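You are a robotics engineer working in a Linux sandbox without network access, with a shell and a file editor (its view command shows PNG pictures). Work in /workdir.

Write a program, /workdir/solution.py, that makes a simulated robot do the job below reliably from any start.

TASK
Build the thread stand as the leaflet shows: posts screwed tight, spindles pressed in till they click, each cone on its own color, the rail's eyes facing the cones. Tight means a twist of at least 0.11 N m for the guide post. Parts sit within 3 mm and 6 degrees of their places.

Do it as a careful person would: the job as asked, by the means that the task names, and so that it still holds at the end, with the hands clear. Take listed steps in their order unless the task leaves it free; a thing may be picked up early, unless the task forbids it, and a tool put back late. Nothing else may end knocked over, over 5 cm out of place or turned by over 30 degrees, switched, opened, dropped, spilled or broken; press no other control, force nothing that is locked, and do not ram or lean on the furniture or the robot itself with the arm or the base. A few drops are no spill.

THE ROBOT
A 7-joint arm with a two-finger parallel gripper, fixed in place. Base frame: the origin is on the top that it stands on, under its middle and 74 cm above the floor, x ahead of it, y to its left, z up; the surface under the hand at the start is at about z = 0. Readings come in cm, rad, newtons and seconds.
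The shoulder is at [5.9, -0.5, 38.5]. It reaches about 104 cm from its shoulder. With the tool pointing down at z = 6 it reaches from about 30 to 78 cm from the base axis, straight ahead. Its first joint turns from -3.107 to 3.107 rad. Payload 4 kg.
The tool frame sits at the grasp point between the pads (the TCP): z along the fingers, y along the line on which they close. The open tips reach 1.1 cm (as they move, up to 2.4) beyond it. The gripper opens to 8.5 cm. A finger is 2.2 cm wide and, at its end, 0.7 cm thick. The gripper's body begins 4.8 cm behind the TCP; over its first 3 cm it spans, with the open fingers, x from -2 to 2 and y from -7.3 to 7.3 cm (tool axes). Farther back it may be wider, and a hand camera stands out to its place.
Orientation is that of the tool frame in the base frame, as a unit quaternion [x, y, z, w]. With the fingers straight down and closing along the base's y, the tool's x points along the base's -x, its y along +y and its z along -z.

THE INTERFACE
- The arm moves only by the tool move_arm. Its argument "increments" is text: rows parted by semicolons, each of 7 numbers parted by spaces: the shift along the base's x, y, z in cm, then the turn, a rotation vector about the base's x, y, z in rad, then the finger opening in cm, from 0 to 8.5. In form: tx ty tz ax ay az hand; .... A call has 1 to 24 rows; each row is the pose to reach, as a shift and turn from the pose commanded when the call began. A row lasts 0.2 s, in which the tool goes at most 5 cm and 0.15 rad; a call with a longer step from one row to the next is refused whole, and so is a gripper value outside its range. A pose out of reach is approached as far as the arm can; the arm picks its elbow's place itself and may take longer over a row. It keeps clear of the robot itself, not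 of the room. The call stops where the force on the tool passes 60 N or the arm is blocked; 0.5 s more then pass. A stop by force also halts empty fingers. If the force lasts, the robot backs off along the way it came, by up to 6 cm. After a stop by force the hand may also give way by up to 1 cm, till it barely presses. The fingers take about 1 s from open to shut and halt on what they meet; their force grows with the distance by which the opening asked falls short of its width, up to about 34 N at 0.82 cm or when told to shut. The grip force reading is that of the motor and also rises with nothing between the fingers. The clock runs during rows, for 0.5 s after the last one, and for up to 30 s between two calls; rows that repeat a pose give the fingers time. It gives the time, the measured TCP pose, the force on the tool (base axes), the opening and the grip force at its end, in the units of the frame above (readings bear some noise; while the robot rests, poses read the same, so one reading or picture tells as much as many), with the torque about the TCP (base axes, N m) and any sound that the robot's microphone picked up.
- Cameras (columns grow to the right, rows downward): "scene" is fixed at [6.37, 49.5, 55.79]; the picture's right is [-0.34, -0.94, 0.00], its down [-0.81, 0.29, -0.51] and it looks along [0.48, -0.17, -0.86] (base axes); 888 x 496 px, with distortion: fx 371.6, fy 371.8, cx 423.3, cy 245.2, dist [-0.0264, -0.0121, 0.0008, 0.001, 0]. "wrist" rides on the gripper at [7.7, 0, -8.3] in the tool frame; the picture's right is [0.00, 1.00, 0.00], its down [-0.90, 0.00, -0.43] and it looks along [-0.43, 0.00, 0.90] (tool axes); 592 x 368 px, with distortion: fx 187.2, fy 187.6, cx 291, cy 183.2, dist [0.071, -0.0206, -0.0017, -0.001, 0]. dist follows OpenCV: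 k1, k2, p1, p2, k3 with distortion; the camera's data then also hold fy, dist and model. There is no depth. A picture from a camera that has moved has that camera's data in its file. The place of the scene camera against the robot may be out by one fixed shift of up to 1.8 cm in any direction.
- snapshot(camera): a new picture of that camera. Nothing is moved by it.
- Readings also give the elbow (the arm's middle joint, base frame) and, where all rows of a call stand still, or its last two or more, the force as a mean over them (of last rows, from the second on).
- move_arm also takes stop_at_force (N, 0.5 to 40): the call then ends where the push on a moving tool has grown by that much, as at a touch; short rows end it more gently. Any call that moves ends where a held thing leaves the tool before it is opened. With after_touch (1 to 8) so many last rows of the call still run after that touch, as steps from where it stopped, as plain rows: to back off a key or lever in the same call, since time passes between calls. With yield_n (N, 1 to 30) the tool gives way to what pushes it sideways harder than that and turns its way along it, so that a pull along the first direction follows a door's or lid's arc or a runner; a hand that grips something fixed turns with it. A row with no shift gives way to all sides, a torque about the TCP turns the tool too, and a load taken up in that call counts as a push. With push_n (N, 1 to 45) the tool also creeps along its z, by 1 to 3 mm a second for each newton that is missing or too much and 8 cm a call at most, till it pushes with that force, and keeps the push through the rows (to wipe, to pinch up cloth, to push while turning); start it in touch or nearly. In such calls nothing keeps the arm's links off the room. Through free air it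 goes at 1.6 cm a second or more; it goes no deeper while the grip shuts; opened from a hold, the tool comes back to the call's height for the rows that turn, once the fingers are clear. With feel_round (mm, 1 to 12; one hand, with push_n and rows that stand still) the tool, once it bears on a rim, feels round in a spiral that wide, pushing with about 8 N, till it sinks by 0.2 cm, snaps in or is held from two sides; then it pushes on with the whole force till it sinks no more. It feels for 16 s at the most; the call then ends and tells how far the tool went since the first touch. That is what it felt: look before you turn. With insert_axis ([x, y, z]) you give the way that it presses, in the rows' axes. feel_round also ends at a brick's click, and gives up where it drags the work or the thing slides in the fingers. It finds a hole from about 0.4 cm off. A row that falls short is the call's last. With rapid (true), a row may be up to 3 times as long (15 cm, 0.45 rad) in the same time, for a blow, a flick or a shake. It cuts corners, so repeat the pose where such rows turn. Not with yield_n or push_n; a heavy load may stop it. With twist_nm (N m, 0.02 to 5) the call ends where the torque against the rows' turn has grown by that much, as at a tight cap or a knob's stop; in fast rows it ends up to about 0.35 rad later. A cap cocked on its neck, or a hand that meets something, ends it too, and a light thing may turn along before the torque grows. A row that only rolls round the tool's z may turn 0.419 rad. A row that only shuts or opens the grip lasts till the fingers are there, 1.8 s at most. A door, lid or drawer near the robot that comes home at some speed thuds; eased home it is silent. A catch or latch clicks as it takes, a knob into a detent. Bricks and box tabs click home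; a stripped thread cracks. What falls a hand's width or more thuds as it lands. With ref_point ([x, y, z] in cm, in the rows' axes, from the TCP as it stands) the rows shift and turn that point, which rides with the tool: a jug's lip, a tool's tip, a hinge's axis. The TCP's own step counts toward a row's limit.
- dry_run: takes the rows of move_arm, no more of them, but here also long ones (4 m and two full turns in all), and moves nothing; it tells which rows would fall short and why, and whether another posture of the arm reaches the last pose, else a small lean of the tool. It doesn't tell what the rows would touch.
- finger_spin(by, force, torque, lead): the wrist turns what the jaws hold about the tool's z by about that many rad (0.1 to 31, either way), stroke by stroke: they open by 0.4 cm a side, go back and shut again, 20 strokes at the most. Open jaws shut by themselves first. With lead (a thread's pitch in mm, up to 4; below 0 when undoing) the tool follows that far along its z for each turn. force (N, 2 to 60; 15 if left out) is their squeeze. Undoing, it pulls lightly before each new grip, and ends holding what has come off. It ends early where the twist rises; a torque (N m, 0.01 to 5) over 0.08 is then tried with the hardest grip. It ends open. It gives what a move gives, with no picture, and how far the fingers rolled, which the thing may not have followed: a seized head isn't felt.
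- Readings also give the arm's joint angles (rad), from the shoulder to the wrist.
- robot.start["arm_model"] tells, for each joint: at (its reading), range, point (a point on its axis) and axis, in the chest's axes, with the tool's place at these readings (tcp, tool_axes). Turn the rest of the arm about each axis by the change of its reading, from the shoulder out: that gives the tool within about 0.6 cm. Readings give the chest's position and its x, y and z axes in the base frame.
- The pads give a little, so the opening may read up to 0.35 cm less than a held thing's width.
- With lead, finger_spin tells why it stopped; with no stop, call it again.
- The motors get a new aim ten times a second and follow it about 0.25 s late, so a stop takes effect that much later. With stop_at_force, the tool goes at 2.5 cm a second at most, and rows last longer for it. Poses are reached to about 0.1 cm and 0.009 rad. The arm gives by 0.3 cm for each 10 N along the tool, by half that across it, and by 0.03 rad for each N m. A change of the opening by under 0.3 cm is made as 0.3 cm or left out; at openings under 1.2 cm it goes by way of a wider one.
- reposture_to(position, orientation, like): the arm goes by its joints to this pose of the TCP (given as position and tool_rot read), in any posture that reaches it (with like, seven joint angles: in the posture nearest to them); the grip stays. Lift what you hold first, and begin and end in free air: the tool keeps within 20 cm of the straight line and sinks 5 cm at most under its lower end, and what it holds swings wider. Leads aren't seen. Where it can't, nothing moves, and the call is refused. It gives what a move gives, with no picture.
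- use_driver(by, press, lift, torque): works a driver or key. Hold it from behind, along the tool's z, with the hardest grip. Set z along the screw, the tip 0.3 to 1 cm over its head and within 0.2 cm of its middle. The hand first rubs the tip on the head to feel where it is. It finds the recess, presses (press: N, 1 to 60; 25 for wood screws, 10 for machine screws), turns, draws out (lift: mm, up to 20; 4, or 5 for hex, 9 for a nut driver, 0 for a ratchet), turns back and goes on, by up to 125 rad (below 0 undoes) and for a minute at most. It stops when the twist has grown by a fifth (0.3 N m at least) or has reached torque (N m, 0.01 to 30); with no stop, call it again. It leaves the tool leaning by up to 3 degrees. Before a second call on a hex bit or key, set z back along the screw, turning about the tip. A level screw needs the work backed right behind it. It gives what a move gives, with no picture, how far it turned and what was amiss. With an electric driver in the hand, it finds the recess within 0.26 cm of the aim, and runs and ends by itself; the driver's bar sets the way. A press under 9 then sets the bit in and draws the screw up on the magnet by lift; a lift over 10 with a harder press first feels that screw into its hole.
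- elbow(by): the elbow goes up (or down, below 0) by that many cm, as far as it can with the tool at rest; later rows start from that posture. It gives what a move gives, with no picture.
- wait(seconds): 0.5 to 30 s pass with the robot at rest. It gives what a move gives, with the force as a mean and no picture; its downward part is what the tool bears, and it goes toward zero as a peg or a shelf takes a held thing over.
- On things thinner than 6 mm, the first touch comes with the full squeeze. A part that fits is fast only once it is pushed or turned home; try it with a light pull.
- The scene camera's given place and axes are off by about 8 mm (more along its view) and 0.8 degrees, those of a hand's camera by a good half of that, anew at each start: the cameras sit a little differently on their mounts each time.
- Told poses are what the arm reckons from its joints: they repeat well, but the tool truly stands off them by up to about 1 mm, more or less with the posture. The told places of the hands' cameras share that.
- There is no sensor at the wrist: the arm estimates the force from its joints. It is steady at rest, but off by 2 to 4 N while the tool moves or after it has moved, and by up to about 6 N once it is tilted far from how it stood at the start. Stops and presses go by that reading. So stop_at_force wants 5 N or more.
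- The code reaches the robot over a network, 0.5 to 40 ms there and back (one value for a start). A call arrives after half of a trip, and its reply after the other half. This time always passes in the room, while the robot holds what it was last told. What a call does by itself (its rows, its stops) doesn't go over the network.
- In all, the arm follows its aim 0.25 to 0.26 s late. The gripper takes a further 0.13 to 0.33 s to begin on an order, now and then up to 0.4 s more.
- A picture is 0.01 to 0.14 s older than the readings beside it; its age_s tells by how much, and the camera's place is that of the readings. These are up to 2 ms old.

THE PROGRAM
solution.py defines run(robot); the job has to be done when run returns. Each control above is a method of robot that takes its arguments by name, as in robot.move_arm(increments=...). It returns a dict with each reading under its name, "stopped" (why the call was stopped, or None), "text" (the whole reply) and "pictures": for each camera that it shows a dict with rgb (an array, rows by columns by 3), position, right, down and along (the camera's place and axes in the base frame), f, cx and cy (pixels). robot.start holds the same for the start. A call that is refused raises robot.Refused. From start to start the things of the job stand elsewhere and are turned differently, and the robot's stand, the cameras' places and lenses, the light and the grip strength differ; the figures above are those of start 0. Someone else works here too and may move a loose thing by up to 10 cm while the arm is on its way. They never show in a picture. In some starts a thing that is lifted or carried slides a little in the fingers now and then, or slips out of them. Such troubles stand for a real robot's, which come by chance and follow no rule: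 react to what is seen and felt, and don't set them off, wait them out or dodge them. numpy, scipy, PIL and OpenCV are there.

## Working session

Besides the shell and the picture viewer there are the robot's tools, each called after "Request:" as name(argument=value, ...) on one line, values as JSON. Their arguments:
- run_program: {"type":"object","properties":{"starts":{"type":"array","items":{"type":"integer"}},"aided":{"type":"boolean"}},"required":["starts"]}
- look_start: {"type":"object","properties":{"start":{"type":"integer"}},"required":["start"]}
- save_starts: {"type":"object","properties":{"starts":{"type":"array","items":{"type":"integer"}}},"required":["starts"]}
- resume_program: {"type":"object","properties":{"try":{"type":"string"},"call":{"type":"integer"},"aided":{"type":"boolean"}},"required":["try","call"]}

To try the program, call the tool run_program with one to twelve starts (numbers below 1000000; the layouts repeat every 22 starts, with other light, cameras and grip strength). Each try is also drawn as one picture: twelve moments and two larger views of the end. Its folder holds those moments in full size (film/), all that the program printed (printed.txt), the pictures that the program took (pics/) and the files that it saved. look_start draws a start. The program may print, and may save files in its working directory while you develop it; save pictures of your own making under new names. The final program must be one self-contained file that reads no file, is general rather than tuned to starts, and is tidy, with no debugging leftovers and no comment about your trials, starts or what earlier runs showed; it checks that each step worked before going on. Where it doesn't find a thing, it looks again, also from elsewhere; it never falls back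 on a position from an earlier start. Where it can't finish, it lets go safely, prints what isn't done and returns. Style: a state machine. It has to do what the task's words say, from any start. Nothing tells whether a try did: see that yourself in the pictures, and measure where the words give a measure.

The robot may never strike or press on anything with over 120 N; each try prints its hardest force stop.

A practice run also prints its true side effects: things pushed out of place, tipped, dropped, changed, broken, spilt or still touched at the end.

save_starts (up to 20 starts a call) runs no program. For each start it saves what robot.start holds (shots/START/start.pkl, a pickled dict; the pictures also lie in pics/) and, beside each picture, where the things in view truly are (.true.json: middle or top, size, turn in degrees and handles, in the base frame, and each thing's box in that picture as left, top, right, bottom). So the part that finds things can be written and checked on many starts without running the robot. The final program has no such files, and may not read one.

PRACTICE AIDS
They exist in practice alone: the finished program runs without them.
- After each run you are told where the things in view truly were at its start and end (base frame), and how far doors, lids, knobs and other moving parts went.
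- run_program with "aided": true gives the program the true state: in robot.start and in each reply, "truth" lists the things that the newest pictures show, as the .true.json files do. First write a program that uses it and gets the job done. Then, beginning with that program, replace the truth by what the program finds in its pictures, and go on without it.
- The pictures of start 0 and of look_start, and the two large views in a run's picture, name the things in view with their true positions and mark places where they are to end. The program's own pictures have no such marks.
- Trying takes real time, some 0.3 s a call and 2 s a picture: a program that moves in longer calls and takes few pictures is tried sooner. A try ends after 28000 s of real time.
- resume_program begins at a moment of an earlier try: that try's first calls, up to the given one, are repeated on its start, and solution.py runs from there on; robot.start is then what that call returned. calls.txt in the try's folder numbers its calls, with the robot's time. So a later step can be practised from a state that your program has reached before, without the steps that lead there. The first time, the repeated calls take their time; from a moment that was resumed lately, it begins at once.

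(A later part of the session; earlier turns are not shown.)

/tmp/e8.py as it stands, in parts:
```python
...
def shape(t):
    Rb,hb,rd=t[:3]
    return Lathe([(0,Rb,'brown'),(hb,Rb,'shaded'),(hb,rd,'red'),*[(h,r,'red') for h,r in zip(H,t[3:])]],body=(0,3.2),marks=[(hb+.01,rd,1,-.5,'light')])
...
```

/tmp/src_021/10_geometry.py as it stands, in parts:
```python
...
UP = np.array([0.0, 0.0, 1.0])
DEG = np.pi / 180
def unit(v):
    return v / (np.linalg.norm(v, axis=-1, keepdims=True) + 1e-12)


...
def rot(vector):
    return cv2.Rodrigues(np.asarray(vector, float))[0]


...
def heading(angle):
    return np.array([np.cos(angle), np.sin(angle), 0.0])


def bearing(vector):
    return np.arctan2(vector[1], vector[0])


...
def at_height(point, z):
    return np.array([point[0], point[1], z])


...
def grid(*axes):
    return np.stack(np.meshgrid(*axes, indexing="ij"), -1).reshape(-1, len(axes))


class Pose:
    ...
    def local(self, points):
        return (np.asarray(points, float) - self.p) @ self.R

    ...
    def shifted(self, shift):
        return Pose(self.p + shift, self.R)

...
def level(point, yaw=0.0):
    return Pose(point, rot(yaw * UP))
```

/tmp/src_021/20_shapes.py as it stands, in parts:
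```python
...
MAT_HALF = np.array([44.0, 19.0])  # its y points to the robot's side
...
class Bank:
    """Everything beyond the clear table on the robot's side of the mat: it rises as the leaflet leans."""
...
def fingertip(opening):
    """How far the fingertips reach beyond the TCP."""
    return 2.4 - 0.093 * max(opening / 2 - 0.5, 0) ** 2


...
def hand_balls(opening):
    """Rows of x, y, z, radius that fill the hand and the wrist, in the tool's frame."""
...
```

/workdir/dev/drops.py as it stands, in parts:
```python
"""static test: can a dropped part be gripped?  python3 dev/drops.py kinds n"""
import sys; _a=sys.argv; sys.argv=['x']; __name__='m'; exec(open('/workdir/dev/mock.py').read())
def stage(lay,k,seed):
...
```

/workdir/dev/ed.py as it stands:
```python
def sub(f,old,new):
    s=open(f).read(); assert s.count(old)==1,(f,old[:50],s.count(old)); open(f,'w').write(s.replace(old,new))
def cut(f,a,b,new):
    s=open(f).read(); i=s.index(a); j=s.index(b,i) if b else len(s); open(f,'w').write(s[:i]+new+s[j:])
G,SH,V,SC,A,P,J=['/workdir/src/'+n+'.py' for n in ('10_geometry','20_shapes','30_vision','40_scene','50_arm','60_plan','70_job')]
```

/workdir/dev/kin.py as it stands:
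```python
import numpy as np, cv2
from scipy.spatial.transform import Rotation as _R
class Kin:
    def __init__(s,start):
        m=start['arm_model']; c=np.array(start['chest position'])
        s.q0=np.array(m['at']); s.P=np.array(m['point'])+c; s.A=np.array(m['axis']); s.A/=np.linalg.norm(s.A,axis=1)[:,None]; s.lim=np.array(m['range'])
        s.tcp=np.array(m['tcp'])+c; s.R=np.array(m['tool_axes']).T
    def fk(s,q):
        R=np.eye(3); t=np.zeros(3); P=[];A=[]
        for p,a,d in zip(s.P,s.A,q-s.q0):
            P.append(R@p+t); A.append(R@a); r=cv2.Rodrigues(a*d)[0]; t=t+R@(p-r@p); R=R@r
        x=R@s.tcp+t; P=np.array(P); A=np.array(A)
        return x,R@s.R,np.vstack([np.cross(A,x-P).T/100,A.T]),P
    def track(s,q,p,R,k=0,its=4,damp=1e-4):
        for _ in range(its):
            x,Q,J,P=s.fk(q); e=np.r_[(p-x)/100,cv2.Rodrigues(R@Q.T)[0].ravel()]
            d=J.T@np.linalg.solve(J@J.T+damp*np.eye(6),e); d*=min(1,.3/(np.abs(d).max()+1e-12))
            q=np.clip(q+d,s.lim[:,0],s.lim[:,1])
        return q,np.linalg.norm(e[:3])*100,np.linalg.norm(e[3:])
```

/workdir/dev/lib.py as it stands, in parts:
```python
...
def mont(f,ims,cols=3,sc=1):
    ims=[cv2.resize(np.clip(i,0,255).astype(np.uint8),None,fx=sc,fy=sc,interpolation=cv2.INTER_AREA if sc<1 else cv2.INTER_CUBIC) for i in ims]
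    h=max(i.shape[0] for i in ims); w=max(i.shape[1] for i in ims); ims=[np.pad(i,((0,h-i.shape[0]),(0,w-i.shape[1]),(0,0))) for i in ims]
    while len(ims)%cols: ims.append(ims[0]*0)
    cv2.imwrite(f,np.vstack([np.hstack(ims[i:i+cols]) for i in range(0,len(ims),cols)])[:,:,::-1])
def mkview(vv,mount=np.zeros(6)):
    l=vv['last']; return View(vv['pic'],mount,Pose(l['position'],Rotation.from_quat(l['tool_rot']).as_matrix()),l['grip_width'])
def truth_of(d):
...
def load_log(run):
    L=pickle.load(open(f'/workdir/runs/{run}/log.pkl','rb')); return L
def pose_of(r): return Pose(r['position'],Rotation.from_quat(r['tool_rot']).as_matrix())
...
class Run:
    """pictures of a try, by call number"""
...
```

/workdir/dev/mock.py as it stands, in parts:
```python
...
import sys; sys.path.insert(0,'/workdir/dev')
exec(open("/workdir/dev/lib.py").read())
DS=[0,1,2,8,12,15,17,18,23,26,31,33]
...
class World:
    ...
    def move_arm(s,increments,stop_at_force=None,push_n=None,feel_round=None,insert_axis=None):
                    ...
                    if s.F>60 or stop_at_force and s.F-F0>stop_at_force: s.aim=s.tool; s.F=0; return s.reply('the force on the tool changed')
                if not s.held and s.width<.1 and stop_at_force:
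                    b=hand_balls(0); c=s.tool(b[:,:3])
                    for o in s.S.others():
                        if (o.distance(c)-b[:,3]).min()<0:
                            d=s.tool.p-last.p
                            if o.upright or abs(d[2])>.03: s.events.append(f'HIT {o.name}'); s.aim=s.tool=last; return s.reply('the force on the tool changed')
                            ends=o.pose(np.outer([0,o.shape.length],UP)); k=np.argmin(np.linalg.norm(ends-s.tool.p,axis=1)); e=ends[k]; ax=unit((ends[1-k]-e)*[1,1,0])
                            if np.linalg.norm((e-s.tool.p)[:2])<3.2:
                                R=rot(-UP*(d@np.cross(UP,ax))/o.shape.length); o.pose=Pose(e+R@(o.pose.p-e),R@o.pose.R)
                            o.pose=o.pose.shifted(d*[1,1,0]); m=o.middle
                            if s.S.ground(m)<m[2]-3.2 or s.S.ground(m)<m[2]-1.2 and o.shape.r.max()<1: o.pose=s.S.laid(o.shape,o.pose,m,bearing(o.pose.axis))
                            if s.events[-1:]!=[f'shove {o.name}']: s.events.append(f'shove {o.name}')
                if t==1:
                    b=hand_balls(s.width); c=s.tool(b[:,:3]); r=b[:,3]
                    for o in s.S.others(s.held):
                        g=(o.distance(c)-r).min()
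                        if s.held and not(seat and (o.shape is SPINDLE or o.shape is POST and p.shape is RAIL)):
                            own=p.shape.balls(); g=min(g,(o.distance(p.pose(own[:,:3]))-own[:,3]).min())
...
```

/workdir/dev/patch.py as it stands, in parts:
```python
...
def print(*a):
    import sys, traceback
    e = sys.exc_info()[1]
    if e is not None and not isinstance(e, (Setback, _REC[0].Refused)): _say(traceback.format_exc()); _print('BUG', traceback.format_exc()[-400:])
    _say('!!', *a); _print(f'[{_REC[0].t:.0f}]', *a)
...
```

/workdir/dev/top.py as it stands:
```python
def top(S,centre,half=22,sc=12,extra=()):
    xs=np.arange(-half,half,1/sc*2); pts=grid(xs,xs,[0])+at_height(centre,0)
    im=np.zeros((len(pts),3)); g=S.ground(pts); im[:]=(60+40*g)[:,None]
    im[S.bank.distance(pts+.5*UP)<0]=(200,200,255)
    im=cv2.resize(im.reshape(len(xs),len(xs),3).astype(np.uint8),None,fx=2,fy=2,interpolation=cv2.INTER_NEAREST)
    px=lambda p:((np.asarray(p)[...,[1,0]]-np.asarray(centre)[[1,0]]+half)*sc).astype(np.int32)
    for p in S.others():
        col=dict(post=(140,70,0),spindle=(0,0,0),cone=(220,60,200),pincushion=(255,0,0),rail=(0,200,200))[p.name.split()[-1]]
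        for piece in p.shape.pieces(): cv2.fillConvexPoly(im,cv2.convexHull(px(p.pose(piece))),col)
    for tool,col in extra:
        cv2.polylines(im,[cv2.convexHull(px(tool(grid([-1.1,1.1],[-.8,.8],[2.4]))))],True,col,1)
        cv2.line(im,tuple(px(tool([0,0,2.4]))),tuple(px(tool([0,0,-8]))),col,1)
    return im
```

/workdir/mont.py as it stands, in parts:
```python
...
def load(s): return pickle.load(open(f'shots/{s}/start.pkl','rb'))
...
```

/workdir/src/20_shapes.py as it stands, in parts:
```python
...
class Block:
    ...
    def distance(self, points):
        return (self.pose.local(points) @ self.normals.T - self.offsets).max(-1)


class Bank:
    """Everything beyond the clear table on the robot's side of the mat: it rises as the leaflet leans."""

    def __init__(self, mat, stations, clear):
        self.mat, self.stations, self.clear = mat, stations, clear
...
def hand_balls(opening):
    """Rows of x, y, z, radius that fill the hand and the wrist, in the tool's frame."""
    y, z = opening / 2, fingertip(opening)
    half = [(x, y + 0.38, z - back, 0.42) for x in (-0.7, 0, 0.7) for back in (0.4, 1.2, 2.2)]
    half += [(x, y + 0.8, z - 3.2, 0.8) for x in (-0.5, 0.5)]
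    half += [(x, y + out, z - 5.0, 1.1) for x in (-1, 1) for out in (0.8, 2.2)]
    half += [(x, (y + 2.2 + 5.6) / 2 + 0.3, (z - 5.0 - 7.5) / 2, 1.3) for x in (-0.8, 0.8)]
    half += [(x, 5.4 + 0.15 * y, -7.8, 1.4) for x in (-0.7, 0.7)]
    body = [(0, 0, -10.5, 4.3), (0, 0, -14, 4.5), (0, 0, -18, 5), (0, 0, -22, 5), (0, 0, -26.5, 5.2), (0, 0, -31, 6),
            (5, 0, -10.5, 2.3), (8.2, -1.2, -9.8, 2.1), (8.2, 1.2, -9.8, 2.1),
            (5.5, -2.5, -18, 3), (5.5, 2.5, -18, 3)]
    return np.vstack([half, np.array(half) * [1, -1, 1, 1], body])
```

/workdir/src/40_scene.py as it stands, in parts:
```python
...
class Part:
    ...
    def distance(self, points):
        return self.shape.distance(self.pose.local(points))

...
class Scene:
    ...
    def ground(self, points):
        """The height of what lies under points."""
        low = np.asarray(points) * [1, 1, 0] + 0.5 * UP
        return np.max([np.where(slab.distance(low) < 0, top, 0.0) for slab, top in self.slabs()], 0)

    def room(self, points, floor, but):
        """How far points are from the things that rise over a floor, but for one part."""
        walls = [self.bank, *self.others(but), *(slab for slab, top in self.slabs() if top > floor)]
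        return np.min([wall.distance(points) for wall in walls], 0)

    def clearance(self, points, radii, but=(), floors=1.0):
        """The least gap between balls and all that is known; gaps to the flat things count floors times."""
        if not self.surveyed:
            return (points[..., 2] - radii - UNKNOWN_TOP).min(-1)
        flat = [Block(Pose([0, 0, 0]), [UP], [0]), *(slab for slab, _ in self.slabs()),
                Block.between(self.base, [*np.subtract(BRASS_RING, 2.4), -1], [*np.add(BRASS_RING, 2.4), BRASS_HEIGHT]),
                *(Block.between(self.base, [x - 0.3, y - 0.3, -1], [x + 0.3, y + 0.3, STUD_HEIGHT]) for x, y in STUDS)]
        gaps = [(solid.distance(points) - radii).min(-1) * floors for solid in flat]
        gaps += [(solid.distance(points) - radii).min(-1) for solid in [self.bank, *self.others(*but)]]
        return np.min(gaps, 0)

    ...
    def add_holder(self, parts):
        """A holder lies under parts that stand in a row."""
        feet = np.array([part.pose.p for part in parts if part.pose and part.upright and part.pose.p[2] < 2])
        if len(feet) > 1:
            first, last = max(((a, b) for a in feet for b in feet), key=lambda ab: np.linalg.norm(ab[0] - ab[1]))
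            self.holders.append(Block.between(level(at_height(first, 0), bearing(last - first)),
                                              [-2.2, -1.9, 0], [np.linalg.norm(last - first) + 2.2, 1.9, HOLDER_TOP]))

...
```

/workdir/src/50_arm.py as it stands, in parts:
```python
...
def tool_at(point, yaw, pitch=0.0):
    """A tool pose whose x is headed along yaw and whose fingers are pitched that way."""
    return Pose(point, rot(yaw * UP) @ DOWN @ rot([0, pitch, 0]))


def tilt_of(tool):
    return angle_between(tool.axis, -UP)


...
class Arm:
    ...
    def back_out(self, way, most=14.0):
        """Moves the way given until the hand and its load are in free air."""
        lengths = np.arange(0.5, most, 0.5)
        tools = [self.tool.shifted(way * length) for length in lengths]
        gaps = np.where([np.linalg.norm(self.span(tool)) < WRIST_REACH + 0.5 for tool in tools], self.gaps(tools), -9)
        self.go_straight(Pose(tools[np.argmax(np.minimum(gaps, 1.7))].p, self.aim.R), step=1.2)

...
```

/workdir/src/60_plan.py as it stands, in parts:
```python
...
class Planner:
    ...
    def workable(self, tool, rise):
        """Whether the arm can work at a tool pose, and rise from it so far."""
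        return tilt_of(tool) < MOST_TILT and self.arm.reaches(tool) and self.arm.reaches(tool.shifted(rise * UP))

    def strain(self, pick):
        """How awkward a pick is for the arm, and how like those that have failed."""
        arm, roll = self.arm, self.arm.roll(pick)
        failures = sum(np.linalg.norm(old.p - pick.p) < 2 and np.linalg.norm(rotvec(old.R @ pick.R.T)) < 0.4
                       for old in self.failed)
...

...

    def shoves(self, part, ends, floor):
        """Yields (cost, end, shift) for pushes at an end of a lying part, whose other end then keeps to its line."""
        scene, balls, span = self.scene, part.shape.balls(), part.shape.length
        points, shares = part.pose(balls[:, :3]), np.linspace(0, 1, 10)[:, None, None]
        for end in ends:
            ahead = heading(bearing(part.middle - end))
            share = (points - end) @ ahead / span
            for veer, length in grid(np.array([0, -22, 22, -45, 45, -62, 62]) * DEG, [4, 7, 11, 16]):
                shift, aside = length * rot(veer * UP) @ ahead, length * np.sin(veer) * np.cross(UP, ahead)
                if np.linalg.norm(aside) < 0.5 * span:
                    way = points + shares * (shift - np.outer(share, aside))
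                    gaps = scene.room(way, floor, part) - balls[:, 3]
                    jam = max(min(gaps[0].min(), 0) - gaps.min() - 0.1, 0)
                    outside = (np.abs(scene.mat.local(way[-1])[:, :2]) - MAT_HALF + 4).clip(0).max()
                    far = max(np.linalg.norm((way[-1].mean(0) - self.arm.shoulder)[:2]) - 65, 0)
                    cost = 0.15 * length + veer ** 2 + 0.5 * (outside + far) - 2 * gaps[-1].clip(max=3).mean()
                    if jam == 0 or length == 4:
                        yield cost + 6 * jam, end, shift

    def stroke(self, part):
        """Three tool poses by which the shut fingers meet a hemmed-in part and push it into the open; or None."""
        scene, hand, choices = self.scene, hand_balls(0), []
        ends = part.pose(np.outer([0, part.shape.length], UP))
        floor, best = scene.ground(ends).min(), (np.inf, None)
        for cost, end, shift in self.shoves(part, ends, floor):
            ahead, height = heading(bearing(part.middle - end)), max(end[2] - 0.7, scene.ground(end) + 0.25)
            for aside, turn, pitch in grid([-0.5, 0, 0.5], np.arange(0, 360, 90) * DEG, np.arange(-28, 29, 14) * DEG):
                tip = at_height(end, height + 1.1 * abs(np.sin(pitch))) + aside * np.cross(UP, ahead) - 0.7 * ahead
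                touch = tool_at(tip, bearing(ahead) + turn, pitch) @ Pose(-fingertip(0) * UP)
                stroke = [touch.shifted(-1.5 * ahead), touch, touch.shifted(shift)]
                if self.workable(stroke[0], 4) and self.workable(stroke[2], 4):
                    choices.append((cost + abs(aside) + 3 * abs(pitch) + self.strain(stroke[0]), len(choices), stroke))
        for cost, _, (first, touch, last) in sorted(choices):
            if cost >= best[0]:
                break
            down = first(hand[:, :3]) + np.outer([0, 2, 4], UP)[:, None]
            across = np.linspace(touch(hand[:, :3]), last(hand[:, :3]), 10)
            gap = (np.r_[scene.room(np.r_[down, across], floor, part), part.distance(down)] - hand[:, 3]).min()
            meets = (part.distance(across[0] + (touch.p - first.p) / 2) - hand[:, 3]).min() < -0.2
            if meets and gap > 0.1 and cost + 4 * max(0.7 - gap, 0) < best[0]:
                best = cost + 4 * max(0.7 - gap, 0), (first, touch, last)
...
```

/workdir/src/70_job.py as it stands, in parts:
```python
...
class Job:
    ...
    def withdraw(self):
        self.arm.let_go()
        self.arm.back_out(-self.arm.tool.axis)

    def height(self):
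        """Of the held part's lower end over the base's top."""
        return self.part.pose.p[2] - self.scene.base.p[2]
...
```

View /workdir/v/a.png

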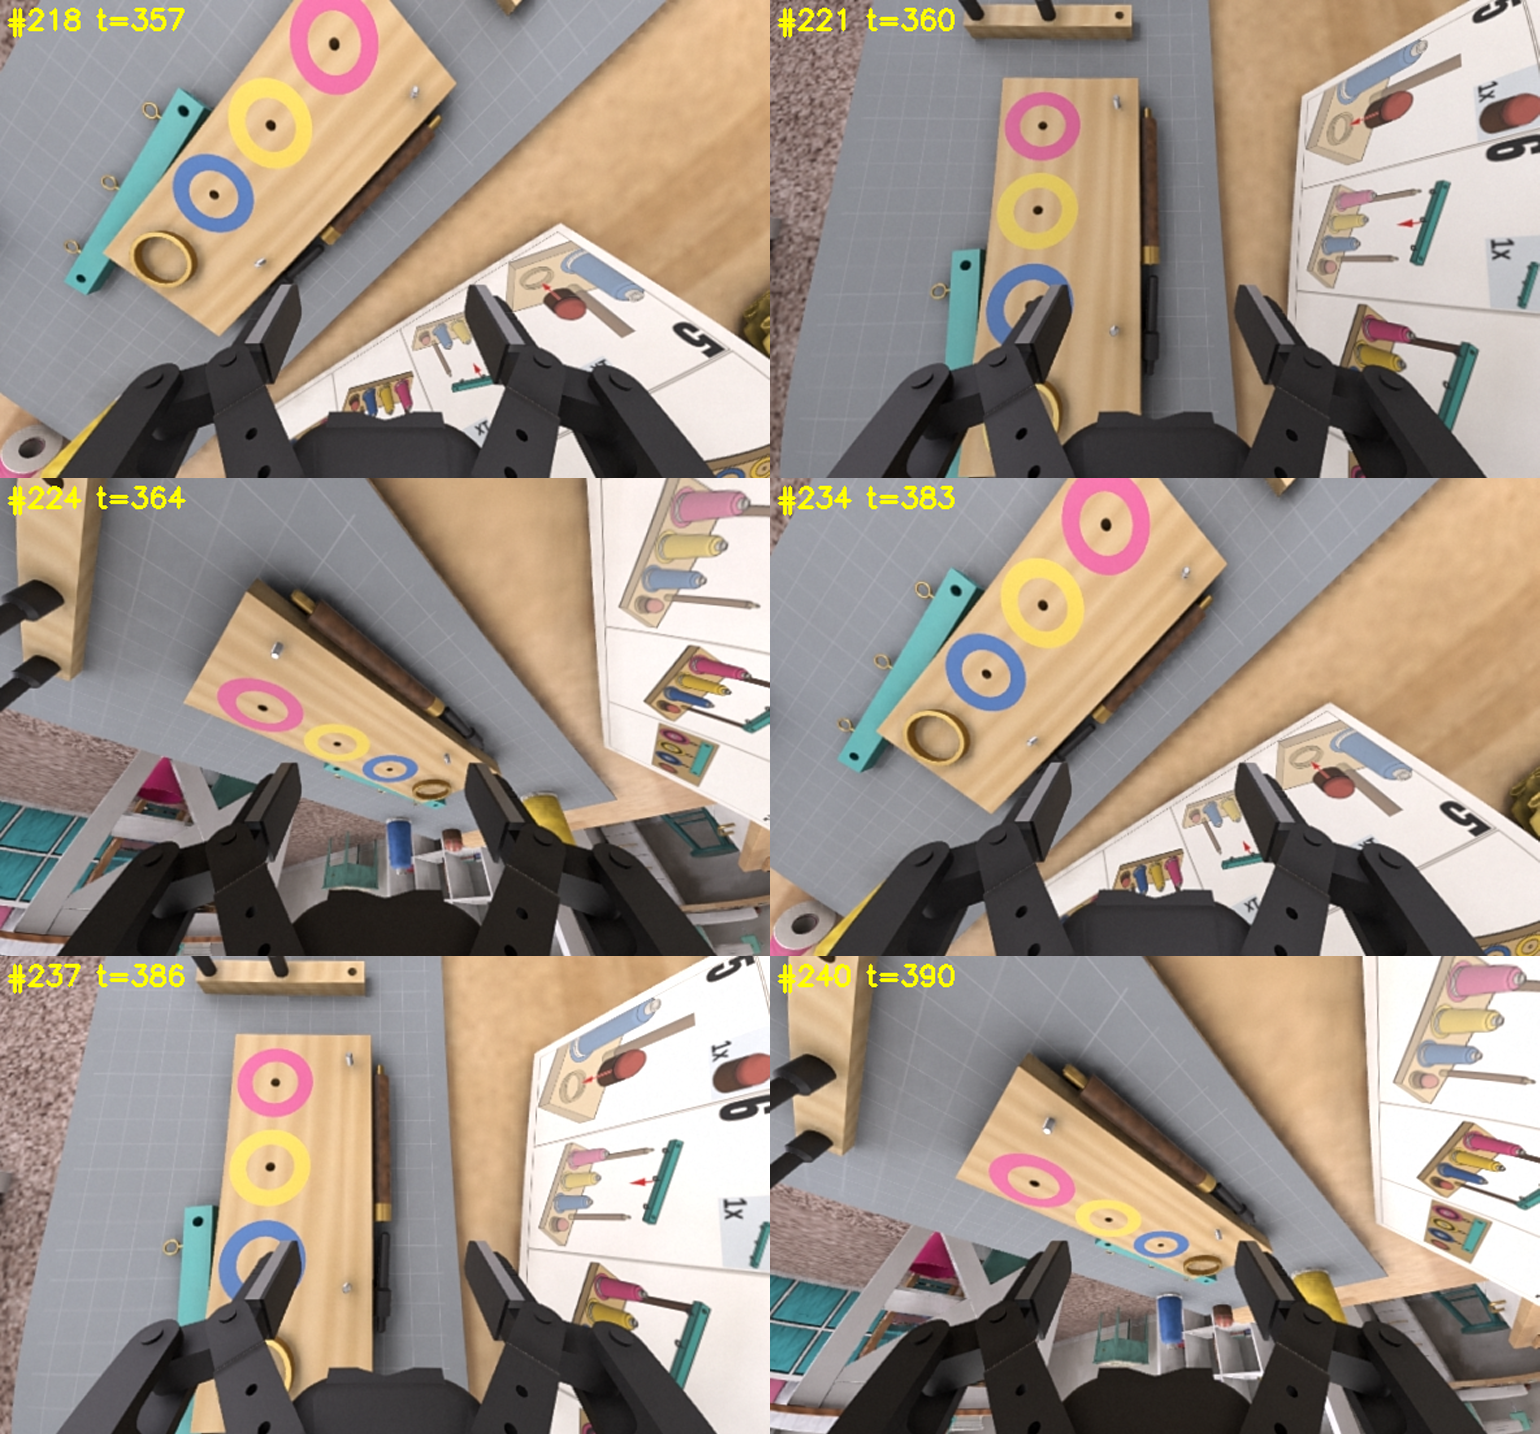

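```bash
cd /workdir && python3 - <<'E'
exec(open('dev/lib.py').read())
for run,ns in (('022_start1',(228,245,261,278)),('022_start2',(142,321)),('022_start7',(226,284))):
    R=Run(run)
    for n in ns:
        k=max(m for m in R.files if m<=n); T=R.L[k][2]['truth']
        b=[t for t in T if 'base' in t['name']][0]; B=level(at_height(b['centre'],3.9),b['yaw']*DEG)
        r=R.L[n][2]; P=pose_of(r); w=r['grip_width']
        tips=B.local(P(grid([-1.1,1.1],[-w/2-.75,w/2+.75],[fingertip(w)])))
        print(run,n,'w',w,'tips',tips.round(2).tolist())
        for t in T:
            if np.linalg.norm(np.subtract(t['centre'],P.p)[:2])<13 and 'stand' not in t['name']: print('     ',t['name'],B.local(t['centre']).round(2),t['yaw']-b['yaw'],t['tilt'])
R=Run('022_start1'); last=None
for n in R.files:
    c=[t for t in R.L[n][2]['truth'] if 'cone' in t['name'] and 'spindle' not in t['name'] and t['tilt']>10]
    if c and last is None: last=n; print('first tipped',n,c[0]['centre'])
print([n for n in R.files if n<last][-3:])
E
grep -n "==\|stroke\|SIDE" runs/022_start1/trace.txt | cut -c1-150 | head -50
```

```text
022_start1 228 w 0.0 tips [[-15.58, 6.75, -0.47], [-15.58, 8.25, -0.47], [-17.72, 6.76, -0.99], [-17.71, 8.26, -0.99]]
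      guide post [-6.51  7.35 -1.7 ] -90.0 90
022_start1 245 w 0.0 tips [[-17.84, 8.18, -0.17], [-17.84, 6.68, -0.17], [-15.7, 8.18, -0.71], [-15.71, 6.68, -0.71]]
      guide post [-6.51  7.35 -1.7 ] -90.0 90
022_start1 261 w 0.0 tips [[2.54, 8.53, -0.97], [2.54, 7.03, -0.97], [4.68, 8.53, -1.5], [4.67, 7.03, -1.51]]
      cone spindle [ 6.65  7.5  -1.9 ] -94.0 93
      guide post [-6.51  7.35 -1.7 ] -90.0 90
022_start1 278 w 0.0 tips [[4.66, 7.08, -1.16], [4.66, 8.58, -1.15], [2.52, 7.09, -1.68], [2.52, 8.59, -1.68]]
      cone spindle [ 6.65  7.5  -1.9 ] -94.0 93
      guide post [-6.51  7.35 -1.7 ] -90.0 90
022_start2 142 w 0.0 tips [[-2.06, -6.59, -0.69], [-2.06, -8.09, -0.69], [0.14, -6.58, -0.69], [0.14, -8.08, -0.69]]
      thread guide rail [ -8.46 -13.94  -1.9 ] -19.0 0
      guide post [ 9.25 -7.41 -1.7 ] -89.0 90
022_start2 321 w 1.93 tips [[20.47, 3.71, 0.1], [17.13, 4.45, 0.03], [20.04, 1.69, -0.66], [16.7, 2.43, -0.73]]
      quilting cone [27.12 -1.86  2.1 ] -118.0 0
      cone spindle [17.9  -0.61 -1.9 ] -190.0 93
      guide post [12.5  -7.35 -1.7 ] -90.0 90
022_start7 226 w 3.63 tips [[-11.22, -11.8, -0.58], [-11.67, -6.69, -0.52], [-13.41, -11.99, -0.58], [-13.86, -6.88, -0.52]]
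      cone spindle [-22.9  -13.06   1.7 ] -179.0 0
      cone spindle [-23.03  -5.56   1.7 ] -179.0 0
      guide post [-7.97 -9.12 -1.7 ] -265.0 90
022_start7 284 w 3.67 tips [[-13.85, -6.96, -0.7], [-13.39, -12.11, -0.82], [-11.85, -6.8, 0.19], [-11.39, -11.95, 0.08]]
      cone spindle [-22.9  -13.06   1.7 ] -179.0 0
      cone spindle [-23.03  -5.56   1.7 ] -179.0 0
      guide post [-7.97 -9.12 -1.7 ] -265.0 90
first tipped 1 [1.7, 77.0, 2.2]
[]
1:== find_base #0 t=0  q=[-1.1  1.5  0.6  1.3  2.4]
2:== survey #4 t=6  q=[-0.5  1.7  0.2  0.9 -0.2]
13:== calibrate_closely #20 t=26  q=[-0.6  1.9  0.5  0.5 -0.5]
26:== approach #33 t=77 rail q=[0.  1.4 0.5 1.  1. ]
29:== grip #37 t=80 rail q=[-0.2  0.9  0.2  1.1  1.3]
31:== lift #40 t=86 rail q=[-0.2  0.9  0.2  1.   1.3]
33:== carry #42 t=87 rail q=[-0.2  0.9  0.2  1.   1.3]
34:== put_down #44 t=89 rail q=[-0.2  1.1  0.2  0.9  1.3]
37:== inspect #49 t=95 rail q=[-0.2  1.1  0.2  0.9  1.3]
41:   SIDEPUSH rail base 3.4834115023159575 True
44:== inspect #66 t=121 rail q=[-0.2  1.1  0.2  0.9  1.3]
48:== shove #76 t=132 rail q=[ 0.1  1.  -0.1  1.3  0.1]
49:   stroke [53.45 36.85  4.14] by [-4.34 10.11  0.  ] veer -22 turn -90 tilt 14 roll 6
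54:== inspect #85 t=149 rail q=[ 0.1  0.6 -0.1  1.5 -0. ]
58:== shove #96 t=163 rail q=[-0.6  1.8 -0.3  0.2  1.7]
59:   stroke [27.85 60.44  3.95] by [6.99 0.38 0.  ] veer 45 turn 90 tilt 0 roll -22
63:== inspect #104 t=181 rail q=[ 0.4  0.9 -0.5  1.1 -0.1]
68:== shove #114 t=192 rail q=[ 0.7  1.9  0.3  0.3 -1.6]
69:   stroke [50.47 40.12  3.95] by [-4.74  9.92  0.  ] veer -22 turn -90 tilt 0 roll 6
74:== inspect #123 t=212 rail q=[-0.3  1.1  0.3  1.  -0.3]
81:== approach #131 t=223 spindle q=[ 0.2  1.7  1.   0.6 -2.1]
84:== grip #135 t=228 spindle q=[-0.5  1.7  0.5  0.8 -0.8]
86:== lift #138 t=234 spindle q=[-0.4  1.7  0.6  0.6 -0.9]
88:== carry #140 t=235 spindle q=[-0.4  1.7  0.5  0.7 -0.8]
89:== put_down #142 t=241 spindle q=[-0.6  2.  -0.1  0.3 -1.3]
92:== inspect #147 t=248 spindle q=[-0.7  2.  -0.1  0.5 -1.2]
97:   SIDEPUSH spindle base 3.303387707587544 True
100:== inspect #164 t=277 spindle q=[-0.7  1.8  1.1  1.   0.2]
106:== approach #172 t=290 guide post q=[-0.6  1.5 -0.   1.   2.1]
109:== grip #176 t=296 guide post q=[ 0.1  1.4 -0.1  1.   0.9]
111:== lift #179 t=302 guide post q=[ 0.1  1.5 -0.1  0.8  0.9]
113:== carry #181 t=303 guide post q=[ 0.1  1.5 -0.1  0.9  0.9]
114:== put_down #183 t=307 guide post q=[-0.   1.9 -0.7  0.9  0.5]
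117:== inspect #188 t=314 guide post q=[-0.   1.8 -0.6  1.   0.4]
124:== search_table #198 t=325 guide post q=[0.1 1.4 0.  1.2 0.3]
127:   SIDEPUSH guide post base 0.13596981349168857 True
130:== inspect #214 t=352 guide post q=[ 0.2  2.  -0.8  0.5 -0.6]
134:== shove #224 t=364 guide post q=[ 0.3  2.2 -1.4  0.6 -0.8]
135:   stroke [44.41 23.03  4.14] by [-4.    0.01  0.  ] veer 45 turn -180 tilt 14 roll -45
138:== recover #228 t=376 guide post q=[ 0.4  1.8 -0.8  0.7 -0.5]
139:== let_down #228 t=376 guide post q=[ 0.4  1.8 -0.8  0.7 -0.5]
140:== inspect #230 t=378 guide post q=[ 0.4  1.8 -0.8  0.8 -0.5]
144:== shove #240 t=390 guide post q=[ 0.3  2.2 -1.4  0.6 -0.7]
145:   stroke [43.57 23.86  4.14] by [-4.    0.01  0.  ] veer 45 turn -0 tilt 14 roll 56
148:== recover #245 t=408 guide post q=[0.1 1.9 0.5 0.4 1.1]
149:== let_down #245 t=408 guide post q=[0.1 1.9 0.5 0.4 1.1]
150:== inspect #247 t=411 guide post q=[0.  1.9 0.5 0.5 1.1]
154:== shove #257 t=422 guide post q=[0.2 2.2 1.1 0.3 1. ]
155:   stroke [28.86 37.91  4.14] by [ 2.73 -6.45  0.  ] veer -22 turn -180 tilt 14 roll 44
158:== recover #261 t=433 guide post q=[-0.   1.8  0.5  0.6  0.7]
```

```bash
cd /workdir && python3 - <<'E'
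exec(open('dev/lib.py').read())
import os
rows=[]
for run in sorted(os.listdir('runs')):
    if run[:3] not in('022','021','020','019') or not os.path.exists(f'runs/{run}/log.pkl'): continue
    L=load_log(run); b=None
    for n,(name,kw,r) in enumerate(L):
        if not isinstance(r,dict): continue
        if name=='snapshot' or n==0: b=([t for t in r.get('truth') or [] if 'base' in t['name']] or [b])[0]
        if name!='move_arm' or not b or 'stop_at_force' not in kw: continue
        B=level(at_height(b['centre'],3.9),b['yaw']*DEG); P=pose_of(r); w=r['grip_width']; z=fingertip(w)
        for side in (-1,1):
            tip=B.local(P([[x,side*(w/2+.75),z] for x in (-.8,.8)]))
            if tip[:,2].min()>-.3: continue
            out=B.R.T@P.R[:,1]*side
            d=np.abs(tip[:,:2])-[16.5,6.5]; k=d.max(0).argmax(); g=d.max(1).min()
            facing=-out[k]*np.sign(tip[0,k])
            if g<1.0: rows.append((round(g,2),run,n,round(facing,2),round(tip[:,2].min(),2),round(tilt_of(P)/DEG),round(out[2],2),w,bool(r['stopped'])))
for r in sorted(rows):
    if r[3]>.6: print(r)
E
```

```text
(np.float64(0.09), '022_start2', 142, np.float64(1.0), np.float64(-0.69), 0, np.float64(-0.0), 0.0, True)
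(np.float64(0.21), '022_start7', 226, np.float64(1.0), np.float64(-0.52), 1, np.float64(0.01), 3.63, True)
(np.float64(0.25), '022_start2', 321, np.float64(0.98), np.float64(-0.62), 20, np.float64(-0.02), 1.93, True)
(np.float64(0.32), '022_start7', 284, np.float64(1.0), np.float64(-0.58), 24, np.float64(0.02), 3.67, True)
(np.float64(0.33), '022_start3', 331, np.float64(0.96), np.float64(-2.13), 27, np.float64(-0.0), 1.89, False)
(np.float64(0.44), '022_start11', 86, np.float64(1.0), np.float64(-2.32), 14, np.float64(0.0), 0.0, False)
(np.float64(0.47), '022_start11', 87, np.float64(1.0), np.float64(-2.29), 14, np.float64(0.0), 0.0, False)
(np.float64(0.53), '022_start1', 261, np.float64(1.0), np.float64(-1.43), 14, np.float64(-0.0), 0.0, True)
(np.float64(0.58), '022_start1', 278, np.float64(1.0), np.float64(-1.61), 14, np.float64(-0.0), 0.0, True)
(np.float64(0.61), '022_start5', 184, np.float64(1.0), np.float64(-2.33), 14, np.float64(0.0), 0.0, False)
(np.float64(0.63), '022_start5', 183, np.float64(1.0), np.float64(-2.33), 14, np.float64(-0.0), 0.0, False)
(np.float64(0.75), '022_start4', 244, np.float64(0.98), np.float64(-2.09), 24, np.float64(0.01), 3.53, False)
```

```bash
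cd /workdir && cp -r src /tmp/src_022 && python3 - <<'E'
exec(open('/workdir/dev/ed.py').read())
sub(SH,'''        return (self.pose.local(points) @ self.normals.T - self.offsets).max(-1)
''','''        return (self.pose.local(points) @ self.normals.T - self.offsets).max(-1)

    def gap(self, points, radii, floors):
        """The least gap to some balls; one over its top counts floors times."""
        gaps = self.pose.local(points) @ self.normals.T - self.offsets - radii[:, None]
        return (gaps * np.where(self.normals[:, 2] > 0, floors, 1)).max(-1).min(-1)
''')
sub(SH,'''    half += [(x, y + 0.8, z - 3.2, 0.8) for x in (-0.5, 0.5)]
''','''    half += [(x, y + 0.68, z - back, 0.42) for x in (-0.6, 0.6) for back in (0.95, 1.9)]
    half += [(x, y + 0.8, z - 3.2, 0.8) for x in (-0.5, 0.5)]
''')
sub(SC,'''gaps to the flat things count floors times''','''gaps over the flat things count floors times''')
sub(SC,'''[(solid.distance(points) - radii).min(-1) * floors for solid in flat]''','''[solid.gap(points, radii, floors) for solid in flat]''')
s=open(P).read(); i=s.index('\n\n    def shoves(')
s=s[:i]+'''
    def shoves(self, part, ends, floor):
        """Yields (cost, end, shift) for pushes at an end of a lying part that slide it lengthwise to more room."""
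        scene, balls = self.scene, part.shape.balls()
        for end in ends:
            for veer, length in grid(np.arange(-6, 7, 3) * DEG, [4, 7, 11, 15, 20]):
                shift = length * heading(bearing(part.middle - end) + veer)
                way = part.pose(balls[:, :3]) + np.linspace(0, 1, 14)[:, None, None] * shift
                gaps = scene.room(way, floor, part) - balls[:, 3]
                jam = max(min(gaps[0].min(), 0) - gaps.min() - 0.2, 0)
                outside = (np.abs(scene.mat.local(way[-1])[:, :2]) - MAT_HALF + 3).clip(0).max()
                far = max(np.linalg.norm((way[-1].mean(0) - self.arm.shoulder)[:2]) - 65, 0)
                roomy = np.sort(gaps[-1].clip(max=3))
                cost = 0.1 * length + 15 * abs(veer) + outside + 0.5 * far - roomy.mean() - 2 * roomy[-5:].mean()
                if jam == 0 or length == 4:
                    yield cost + 6 * jam, end, shift

    def stroke(self, part):
        """Three tool poses by which the shut fingers meet a hemmed-in part and push it into the open; or None."""
        scene, hand, choices = self.scene, hand_balls(0), []
        ends = part.pose(np.outer([0, part.shape.length], UP))
        floor, best = scene.ground(ends).min(), (np.inf, None)
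        holds = grid([-0.8, -0.4, 0, 0.4, 0.8], np.arange(0, 360, 90) * DEG, np.arange(-30, 31, 10) * DEG)
        for cost, end, shift in self.shoves(part, ends, floor):
            ahead, height = unit(shift), max(end[2] - 0.7, scene.ground(end) + 0.25)
            for aside, turn, pitch in holds:
                tip = at_height(end, height + 1.1 * abs(np.sin(pitch))) + aside * np.cross(UP, ahead) - 1.0 * ahead
                touch = tool_at(tip, bearing(ahead) + turn, pitch) @ Pose(-fingertip(0) * UP)
                stroke = [touch.shifted(-1.3 * ahead), touch, touch.shifted(shift)]
                if self.workable(stroke[0], 4) and self.workable(stroke[2], 4):
                    awkward = abs(aside) + abs(np.cos(turn)) + 3 * abs(pitch) + self.strain(stroke[0])
                    choices.append((cost + awkward, len(choices), stroke))
        for cost, _, (first, touch, last) in sorted(choices):
            if cost >= best[0]:
                break
            down = first(hand[:, :3]) + np.outer([0, 2, 4], UP)[:, None]
            across = np.linspace(touch(hand[:, :3]), last(hand[:, :3]), 14)
            gap = (np.r_[scene.room(np.r_[down, across], floor, part), part.distance(down)] - hand[:, 3]).min()
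            meets = (part.distance(across[0] + touch.p - first.p) - hand[:, 3]).min() < -0.2
            if meets and gap > 0.2 and cost + 4 * max(0.6 - gap, 0) < best[0]:
                best = cost + 4 * max(0.6 - gap, 0), (first, touch, last)
        return best[1]
'''
open(P,'w').write(s)
sub(J,'''        self.arm.back_out(-self.arm.tool.axis)
''','''        self.arm.back_out(-self.arm.tool.axis)
        if self.arm.gaps([self.arm.tool])[0] < 1:
            self.arm.back_out(UP)
''')
sub('/workdir/dev/mock.py','''                            if np.linalg.norm((e-s.tool.p)[:2])<3.2:
                                R=rot(-UP*(d@np.cross(UP,ax))/o.shape.length); o.pose=Pose(e+R@(o.pose.p-e),R@o.pose.R)
''','')
E
(OMP_NUM_THREADS=1 TRIAL=1 python3 dev/mock.py 0,1,2 0 0 > /tmp/m1.txt 2>&1 &) ; OMP_NUM_THREADS=1 timeout 550 python3 dev/mock.py all 0 0 2>&1 | grep RESULT | cut -c1-200; cut -c1-400 /tmp/m1.txt
```

```text
RESULT 0 0 OK gap (0.16, 'ground', 226) dry 35 q6 0.29 []
RESULT 1 0 OK gap (0.24, 'ground', 261) dry 43 q6 0.40 []
RESULT 2 0 OK gap (0.01, 'ground', 210) dry 42 q6 0.28 []
RESULT 8 0 OK gap (0.2, 'ground', 219) dry 35 q6 0.43 []
RESULT 12 0 OK gap (0.29, 'ground', 223) dry 35 q6 0.44 []
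RESULT 15 0 OK gap (0.13, 'ground', 246) dry 40 q6 0.44 []
RESULT 17 0 OK gap (0.13, 'ground', 262) dry 42 q6 0.22 []
RESULT 18 0 OK gap (-1.14, 'rail', 223) dry 44 q6 0.44 []
RESULT 23 0 OK gap (0.08, 'ground', 161) dry 43 q6 0.40 []
RESULT 26 0 OK gap (0.15, 'ground', 224) dry 35 q6 0.38 []
RESULT 31 0 OK gap (0.08, 'ground', 242) dry 39 q6 0.40 []
RESULT 33 0 OK gap (0.2, 'ground', 196) dry 43 q6 0.41 []
```

```bash
cd /workdir && sleep 60; cut -c1-600 /tmp/m1.txt; grep -n "#21[0-9]\|#22[0-9]\|plan" /tmp/mock_18_0.txt | tail -22 | cut -c1-190
```

```text
187:== make_plan #152 t=417 yellow cone q=[ 0.2  1.1 -0.   1.1 -1.9]
188:   plan roll -49 tilt 0 hold [0.  0.  6.3] -> seated True [50.16 37.8   3.75] roll -41 tilt 0
211:== make_plan #171 t=444 blue cone q=[-0.2  1.3  0.2  0.9 -0.8]
212:   plan roll 41 tilt 20 hold [-0.  -0.   6.3] -> seated True [44.26 43.52  3.75] roll 124 tilt 20
236:== make_plan #190 t=473 pincushion q=[-0.2  1.1 -0.1  1.1  2. ]
237:   plan roll 48 tilt 0 hold [0.   0.   3.25] -> seated True [38.18 48.65  3.75] roll 48 tilt 0
262:   measure #213 rail q=0.80 at [44.89 22.33  1.95] err [-0.02 -0.03  0.02] tilt 89.8/90 yaw -45.8/None
263:   measure #216 rail q=0.80 at [44.9  22.3   1.87] err [ 0.   -0.06 -0.06] tilt 89.8/90 yaw -45.8/None
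264:== choose #216 t=501 rail q=[ 0.5  1.6 -0.3  1.1  0.6]
265:== make_plan #216 t=501 rail q=[ 0.5  1.6 -0.3  1.1  0.6]
266:   plan roll -67 tilt 0 hold [-0.   -1.94 19.6 ] -> seated False [17.71 45.19  1.95] roll -11 tilt 0
267:== approach #216 t=501 rail q=[ 0.5  1.6 -0.3  1.1  0.6]
269:   measure #221 rail q=0.80 at [44.93 22.37  1.92] err [ 0.03  0.01 -0.01] tilt 89.8/90 yaw -45.8/None
270:== grip #221 t=508 rail q=[ 0.7  1.7 -0.9  0.8 -0.4]
271:   #223 move_a {'stop_a': 12} [np.float64(51.29), np.float64(17.4), np.float64(3.86)] F [0, 0, 0] w 4.2   
273:== recover #224 t=512 rail q=[ 0.7  1.7 -1.   0.7 -0.4]
274:== let_down #224 t=512 rail q=[ 0.7  1.7 -1.   0.7 -0.4]
275:== inspect #226 t=514 rail q=[ 0.7  1.7 -0.9  0.8 -0.4]
281:== make_plan #238 t=531 rail q=[ 0.2  1.5 -0.2  1.1  0.2]
282:   plan roll 97 tilt 3 hold [-0.   -1.95  7.6 ] -> seated False [26.51 66.45  1.95] roll 2 tilt 0
300:== make_plan #266 t=568 rail q=[ 0.2  1.   0.4  1.2 -2.2]
301:   plan roll 3 tilt 0 hold [-0.   -1.92 15.3 ] -> seated True [53.65 24.72 18.9 ] roll -88 tilt 0
```

```bash
cd /workdir && grep -A3 "make_plan.*rail" runs/021_start62/trace.txt | cut -c1-200; python3 - <<'E'
exec(open('dev/lib.py').read()); exec(open('dev/top.py').read())
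d=pickle.load(open('dev/world18.pkl','rb')); S=Scene(); S.base=Pose(*d['base']); S.mat=Pose(*d['mat']); S.bank=Bank(S.mat,*d['bank']); S.surveyed=True
for p,q in zip(S.parts,d['parts']): p.pose=Pose(*q)
S.add_holder(S.posts); S.add_holder(S.spindles)
mont('v/a.png',[top(S,S.mat.p,45,9)],1)
print(S.base.local(S.rail.middle),S.rail.pose.R[:,0]@S.base.R)
E
cut -c1-600 /tmp/m1.txt; ps aux | grep mock | head -3
```

```text
== make_plan #240 t=607 rail q=[ 0.3  1.6 -0.1  1.   0.5]
   plan roll -66 tilt 0 hold [-0.   -1.96 19.6 ] -> seated False [23.75 41.3   1.95] roll 27 tilt 0
== approach #240 t=607 rail q=[ 0.3  1.6 -0.1  1.   0.5]
   base False [50.03 37.77  3.86] 136.12 [ 0.02 -0.04 -0.04]
--
== make_plan #269 t=654 rail q=[-0.5  0.6  0.   1.6  2.3]
   plan roll 33 tilt 0 hold [-0.   -1.95  7.9 ] -> seated True [53.55 24.65 19.01] roll 100 tilt 0
== approach #269 t=654 rail q=[-0.5  0.6  0.   1.6  2.3]
   base False [50.07 37.75  3.86] 136.04 [ 0.06 -0.06 -0.04]
[-6.95  13.752 -1.82 ] [0.032 0.999 0.   ]
agent    10778  0.0  0.0   4320  2632 ?        S    01:28   0:00 grep mock
```

View /workdir/v/a.png

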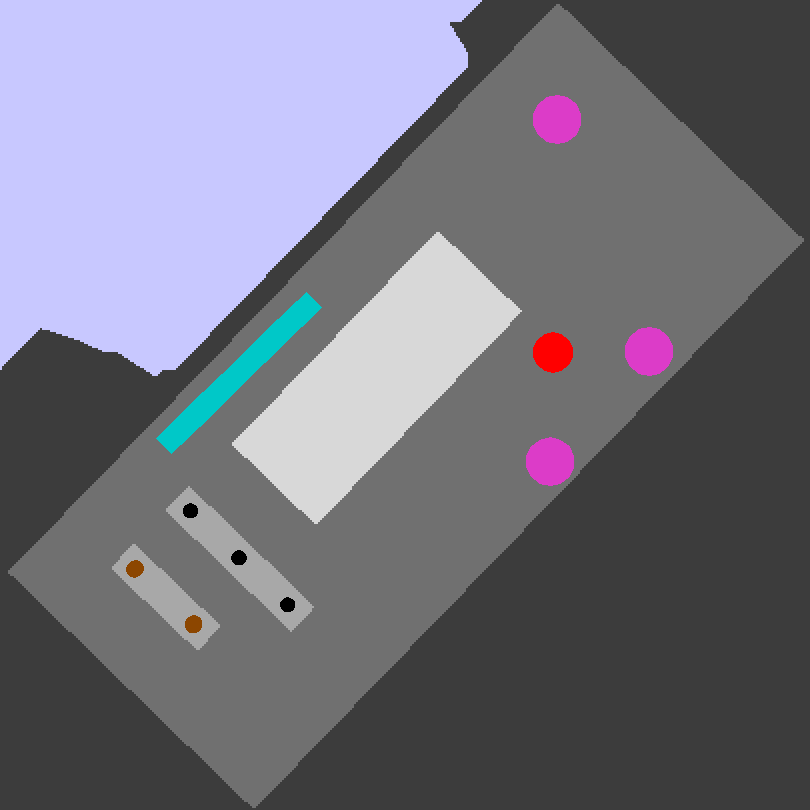

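```bash
cd /workdir && grep -A22 "make_plan #240" runs/021_start62/trace.txt | cut -c1-200; grep -h -A1 "make_plan.*rail" runs/0{17,18,19,20,21}*/trace.txt | grep "plan roll" | awk '{print $0}' | cut -c1-90 | grep False
```

```text
== make_plan #240 t=607 rail q=[ 0.3  1.6 -0.1  1.   0.5]
   plan roll -66 tilt 0 hold [-0.   -1.96 19.6 ] -> seated False [23.75 41.3   1.95] roll 27 tilt 0
== approach #240 t=607 rail q=[ 0.3  1.6 -0.1  1.   0.5]
   base False [50.03 37.77  3.86] 136.12 [ 0.02 -0.04 -0.04]
   measure #245 rail q=0.89 at [44.73 22.27  1.92] err [ 0.03 -0.03 -0.08] tilt 90.1/0 yaw -45.8/-46.0
== grip #245 t=615 rail q=[ 0.6  1.8 -0.7  0.7 -0.5]
   #247 move_a {'stop_a': 12} [51.17, 17.37, 3.96] F [-0.4, -1.4, 3.7] w 4.2   
   #248 move_a {} [51.32, 17.36, 4.33] F [-1.3, -3.1, 10.7] w 2.48   
== lift #248 t=620 rail q=[ 0.5  1.7 -0.8  0.6 -0.5]
   held #250 q=0.72 slid [-0.01  0.06  0.48] [ 0.01  1.71 -0.12] at [45.06 22.42  3.41] err [ 0.06 -0.18 -0.09] tilt 88.4/10 yaw -45.5/-46.0
== carry #250 t=621 rail q=[ 0.5  1.7 -0.7  0.7 -0.5]
== put_down #254 t=639 rail q=[ 0.1  1.2 -0.2  0.9  0.6]
   held #255 q=0.69 slid [-0.14  0.05  0.27] [ 0.01  0.65 -0.06] at [21.76 52.58  3.45] err [ 0.06 -0.02  0.15] tilt 89.2/10 yaw 104.7/105.0
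   #257 move_a {'stop_a': 7} [18.51, 60.2, 4.36] F [-0.2, -2.1, 0.6] w 2.48 stopped in row 8: the force on the tool changed by as much a  
== inspect #259 t=644 rail q=[ 0.1  1.2 -0.1  0.9  0.6]
   base True [50.07 37.75  3.86] 136.04 [ 0.06 -0.06 -0.04]
   measure #266 rail q=0.94 at [21.62 52.49  1.9 ] err [ 0.02 -0.11 -0.1 ] tilt 89.9/0 yaw 105.1/105.0
   measure #269 rail q=0.94 at [21.61 52.49  1.9 ] err [ 0.01 -0.11 -0.1 ] tilt 89.9/0 yaw 105.1/105.0
== choose #269 t=654 rail q=[-0.5  0.6  0.   1.6  2.3]
== make_plan #269 t=654 rail q=[-0.5  0.6  0.   1.6  2.3]
   plan roll 33 tilt 0 hold [-0.   -1.95  7.9 ] -> seated True [53.55 24.65 19.01] roll 100 tilt 0
== approach #269 t=654 rail q=[-0.5  0.6  0.   1.6  2.3]
   base False [50.07 37.75  3.86] 136.04 [ 0.06 -0.06 -0.04]
   plan roll 82 tilt 9 hold [0.   2.19 7.9 ] -> seated False [29.91 48.85  1.95] roll 64 t
   plan roll 86 tilt 8 hold [-0.  -2.2 15.3] -> seated False [ 6.47 70.92  1.95] roll 36 t
   plan roll 81 tilt 8 hold [-0.   -2.25 15.3 ] -> seated False [14.25 68.2   1.95] roll 4
   plan roll 76 tilt 2 hold [-0.   -2.05  7.9 ] -> seated False [15.58 46.17  1.95] roll 1
   plan roll 106 tilt 0 hold [0.   1.92 7.6 ] -> seated False [18.41 65.44  1.95] roll 33 
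   plan roll -81 tilt 1 hold [ 0.    1.92 15.3 ] -> seated False [17.74 63.71  1.95] roll 
   plan roll 81 tilt 9 hold [-0.   -2.27 15.3 ] -> seated False [14.25 68.2   1.95] roll 4
   plan roll -66 tilt 0 hold [-0.   -1.96 19.6 ] -> seated False [23.75 41.3   1.95] roll 
```

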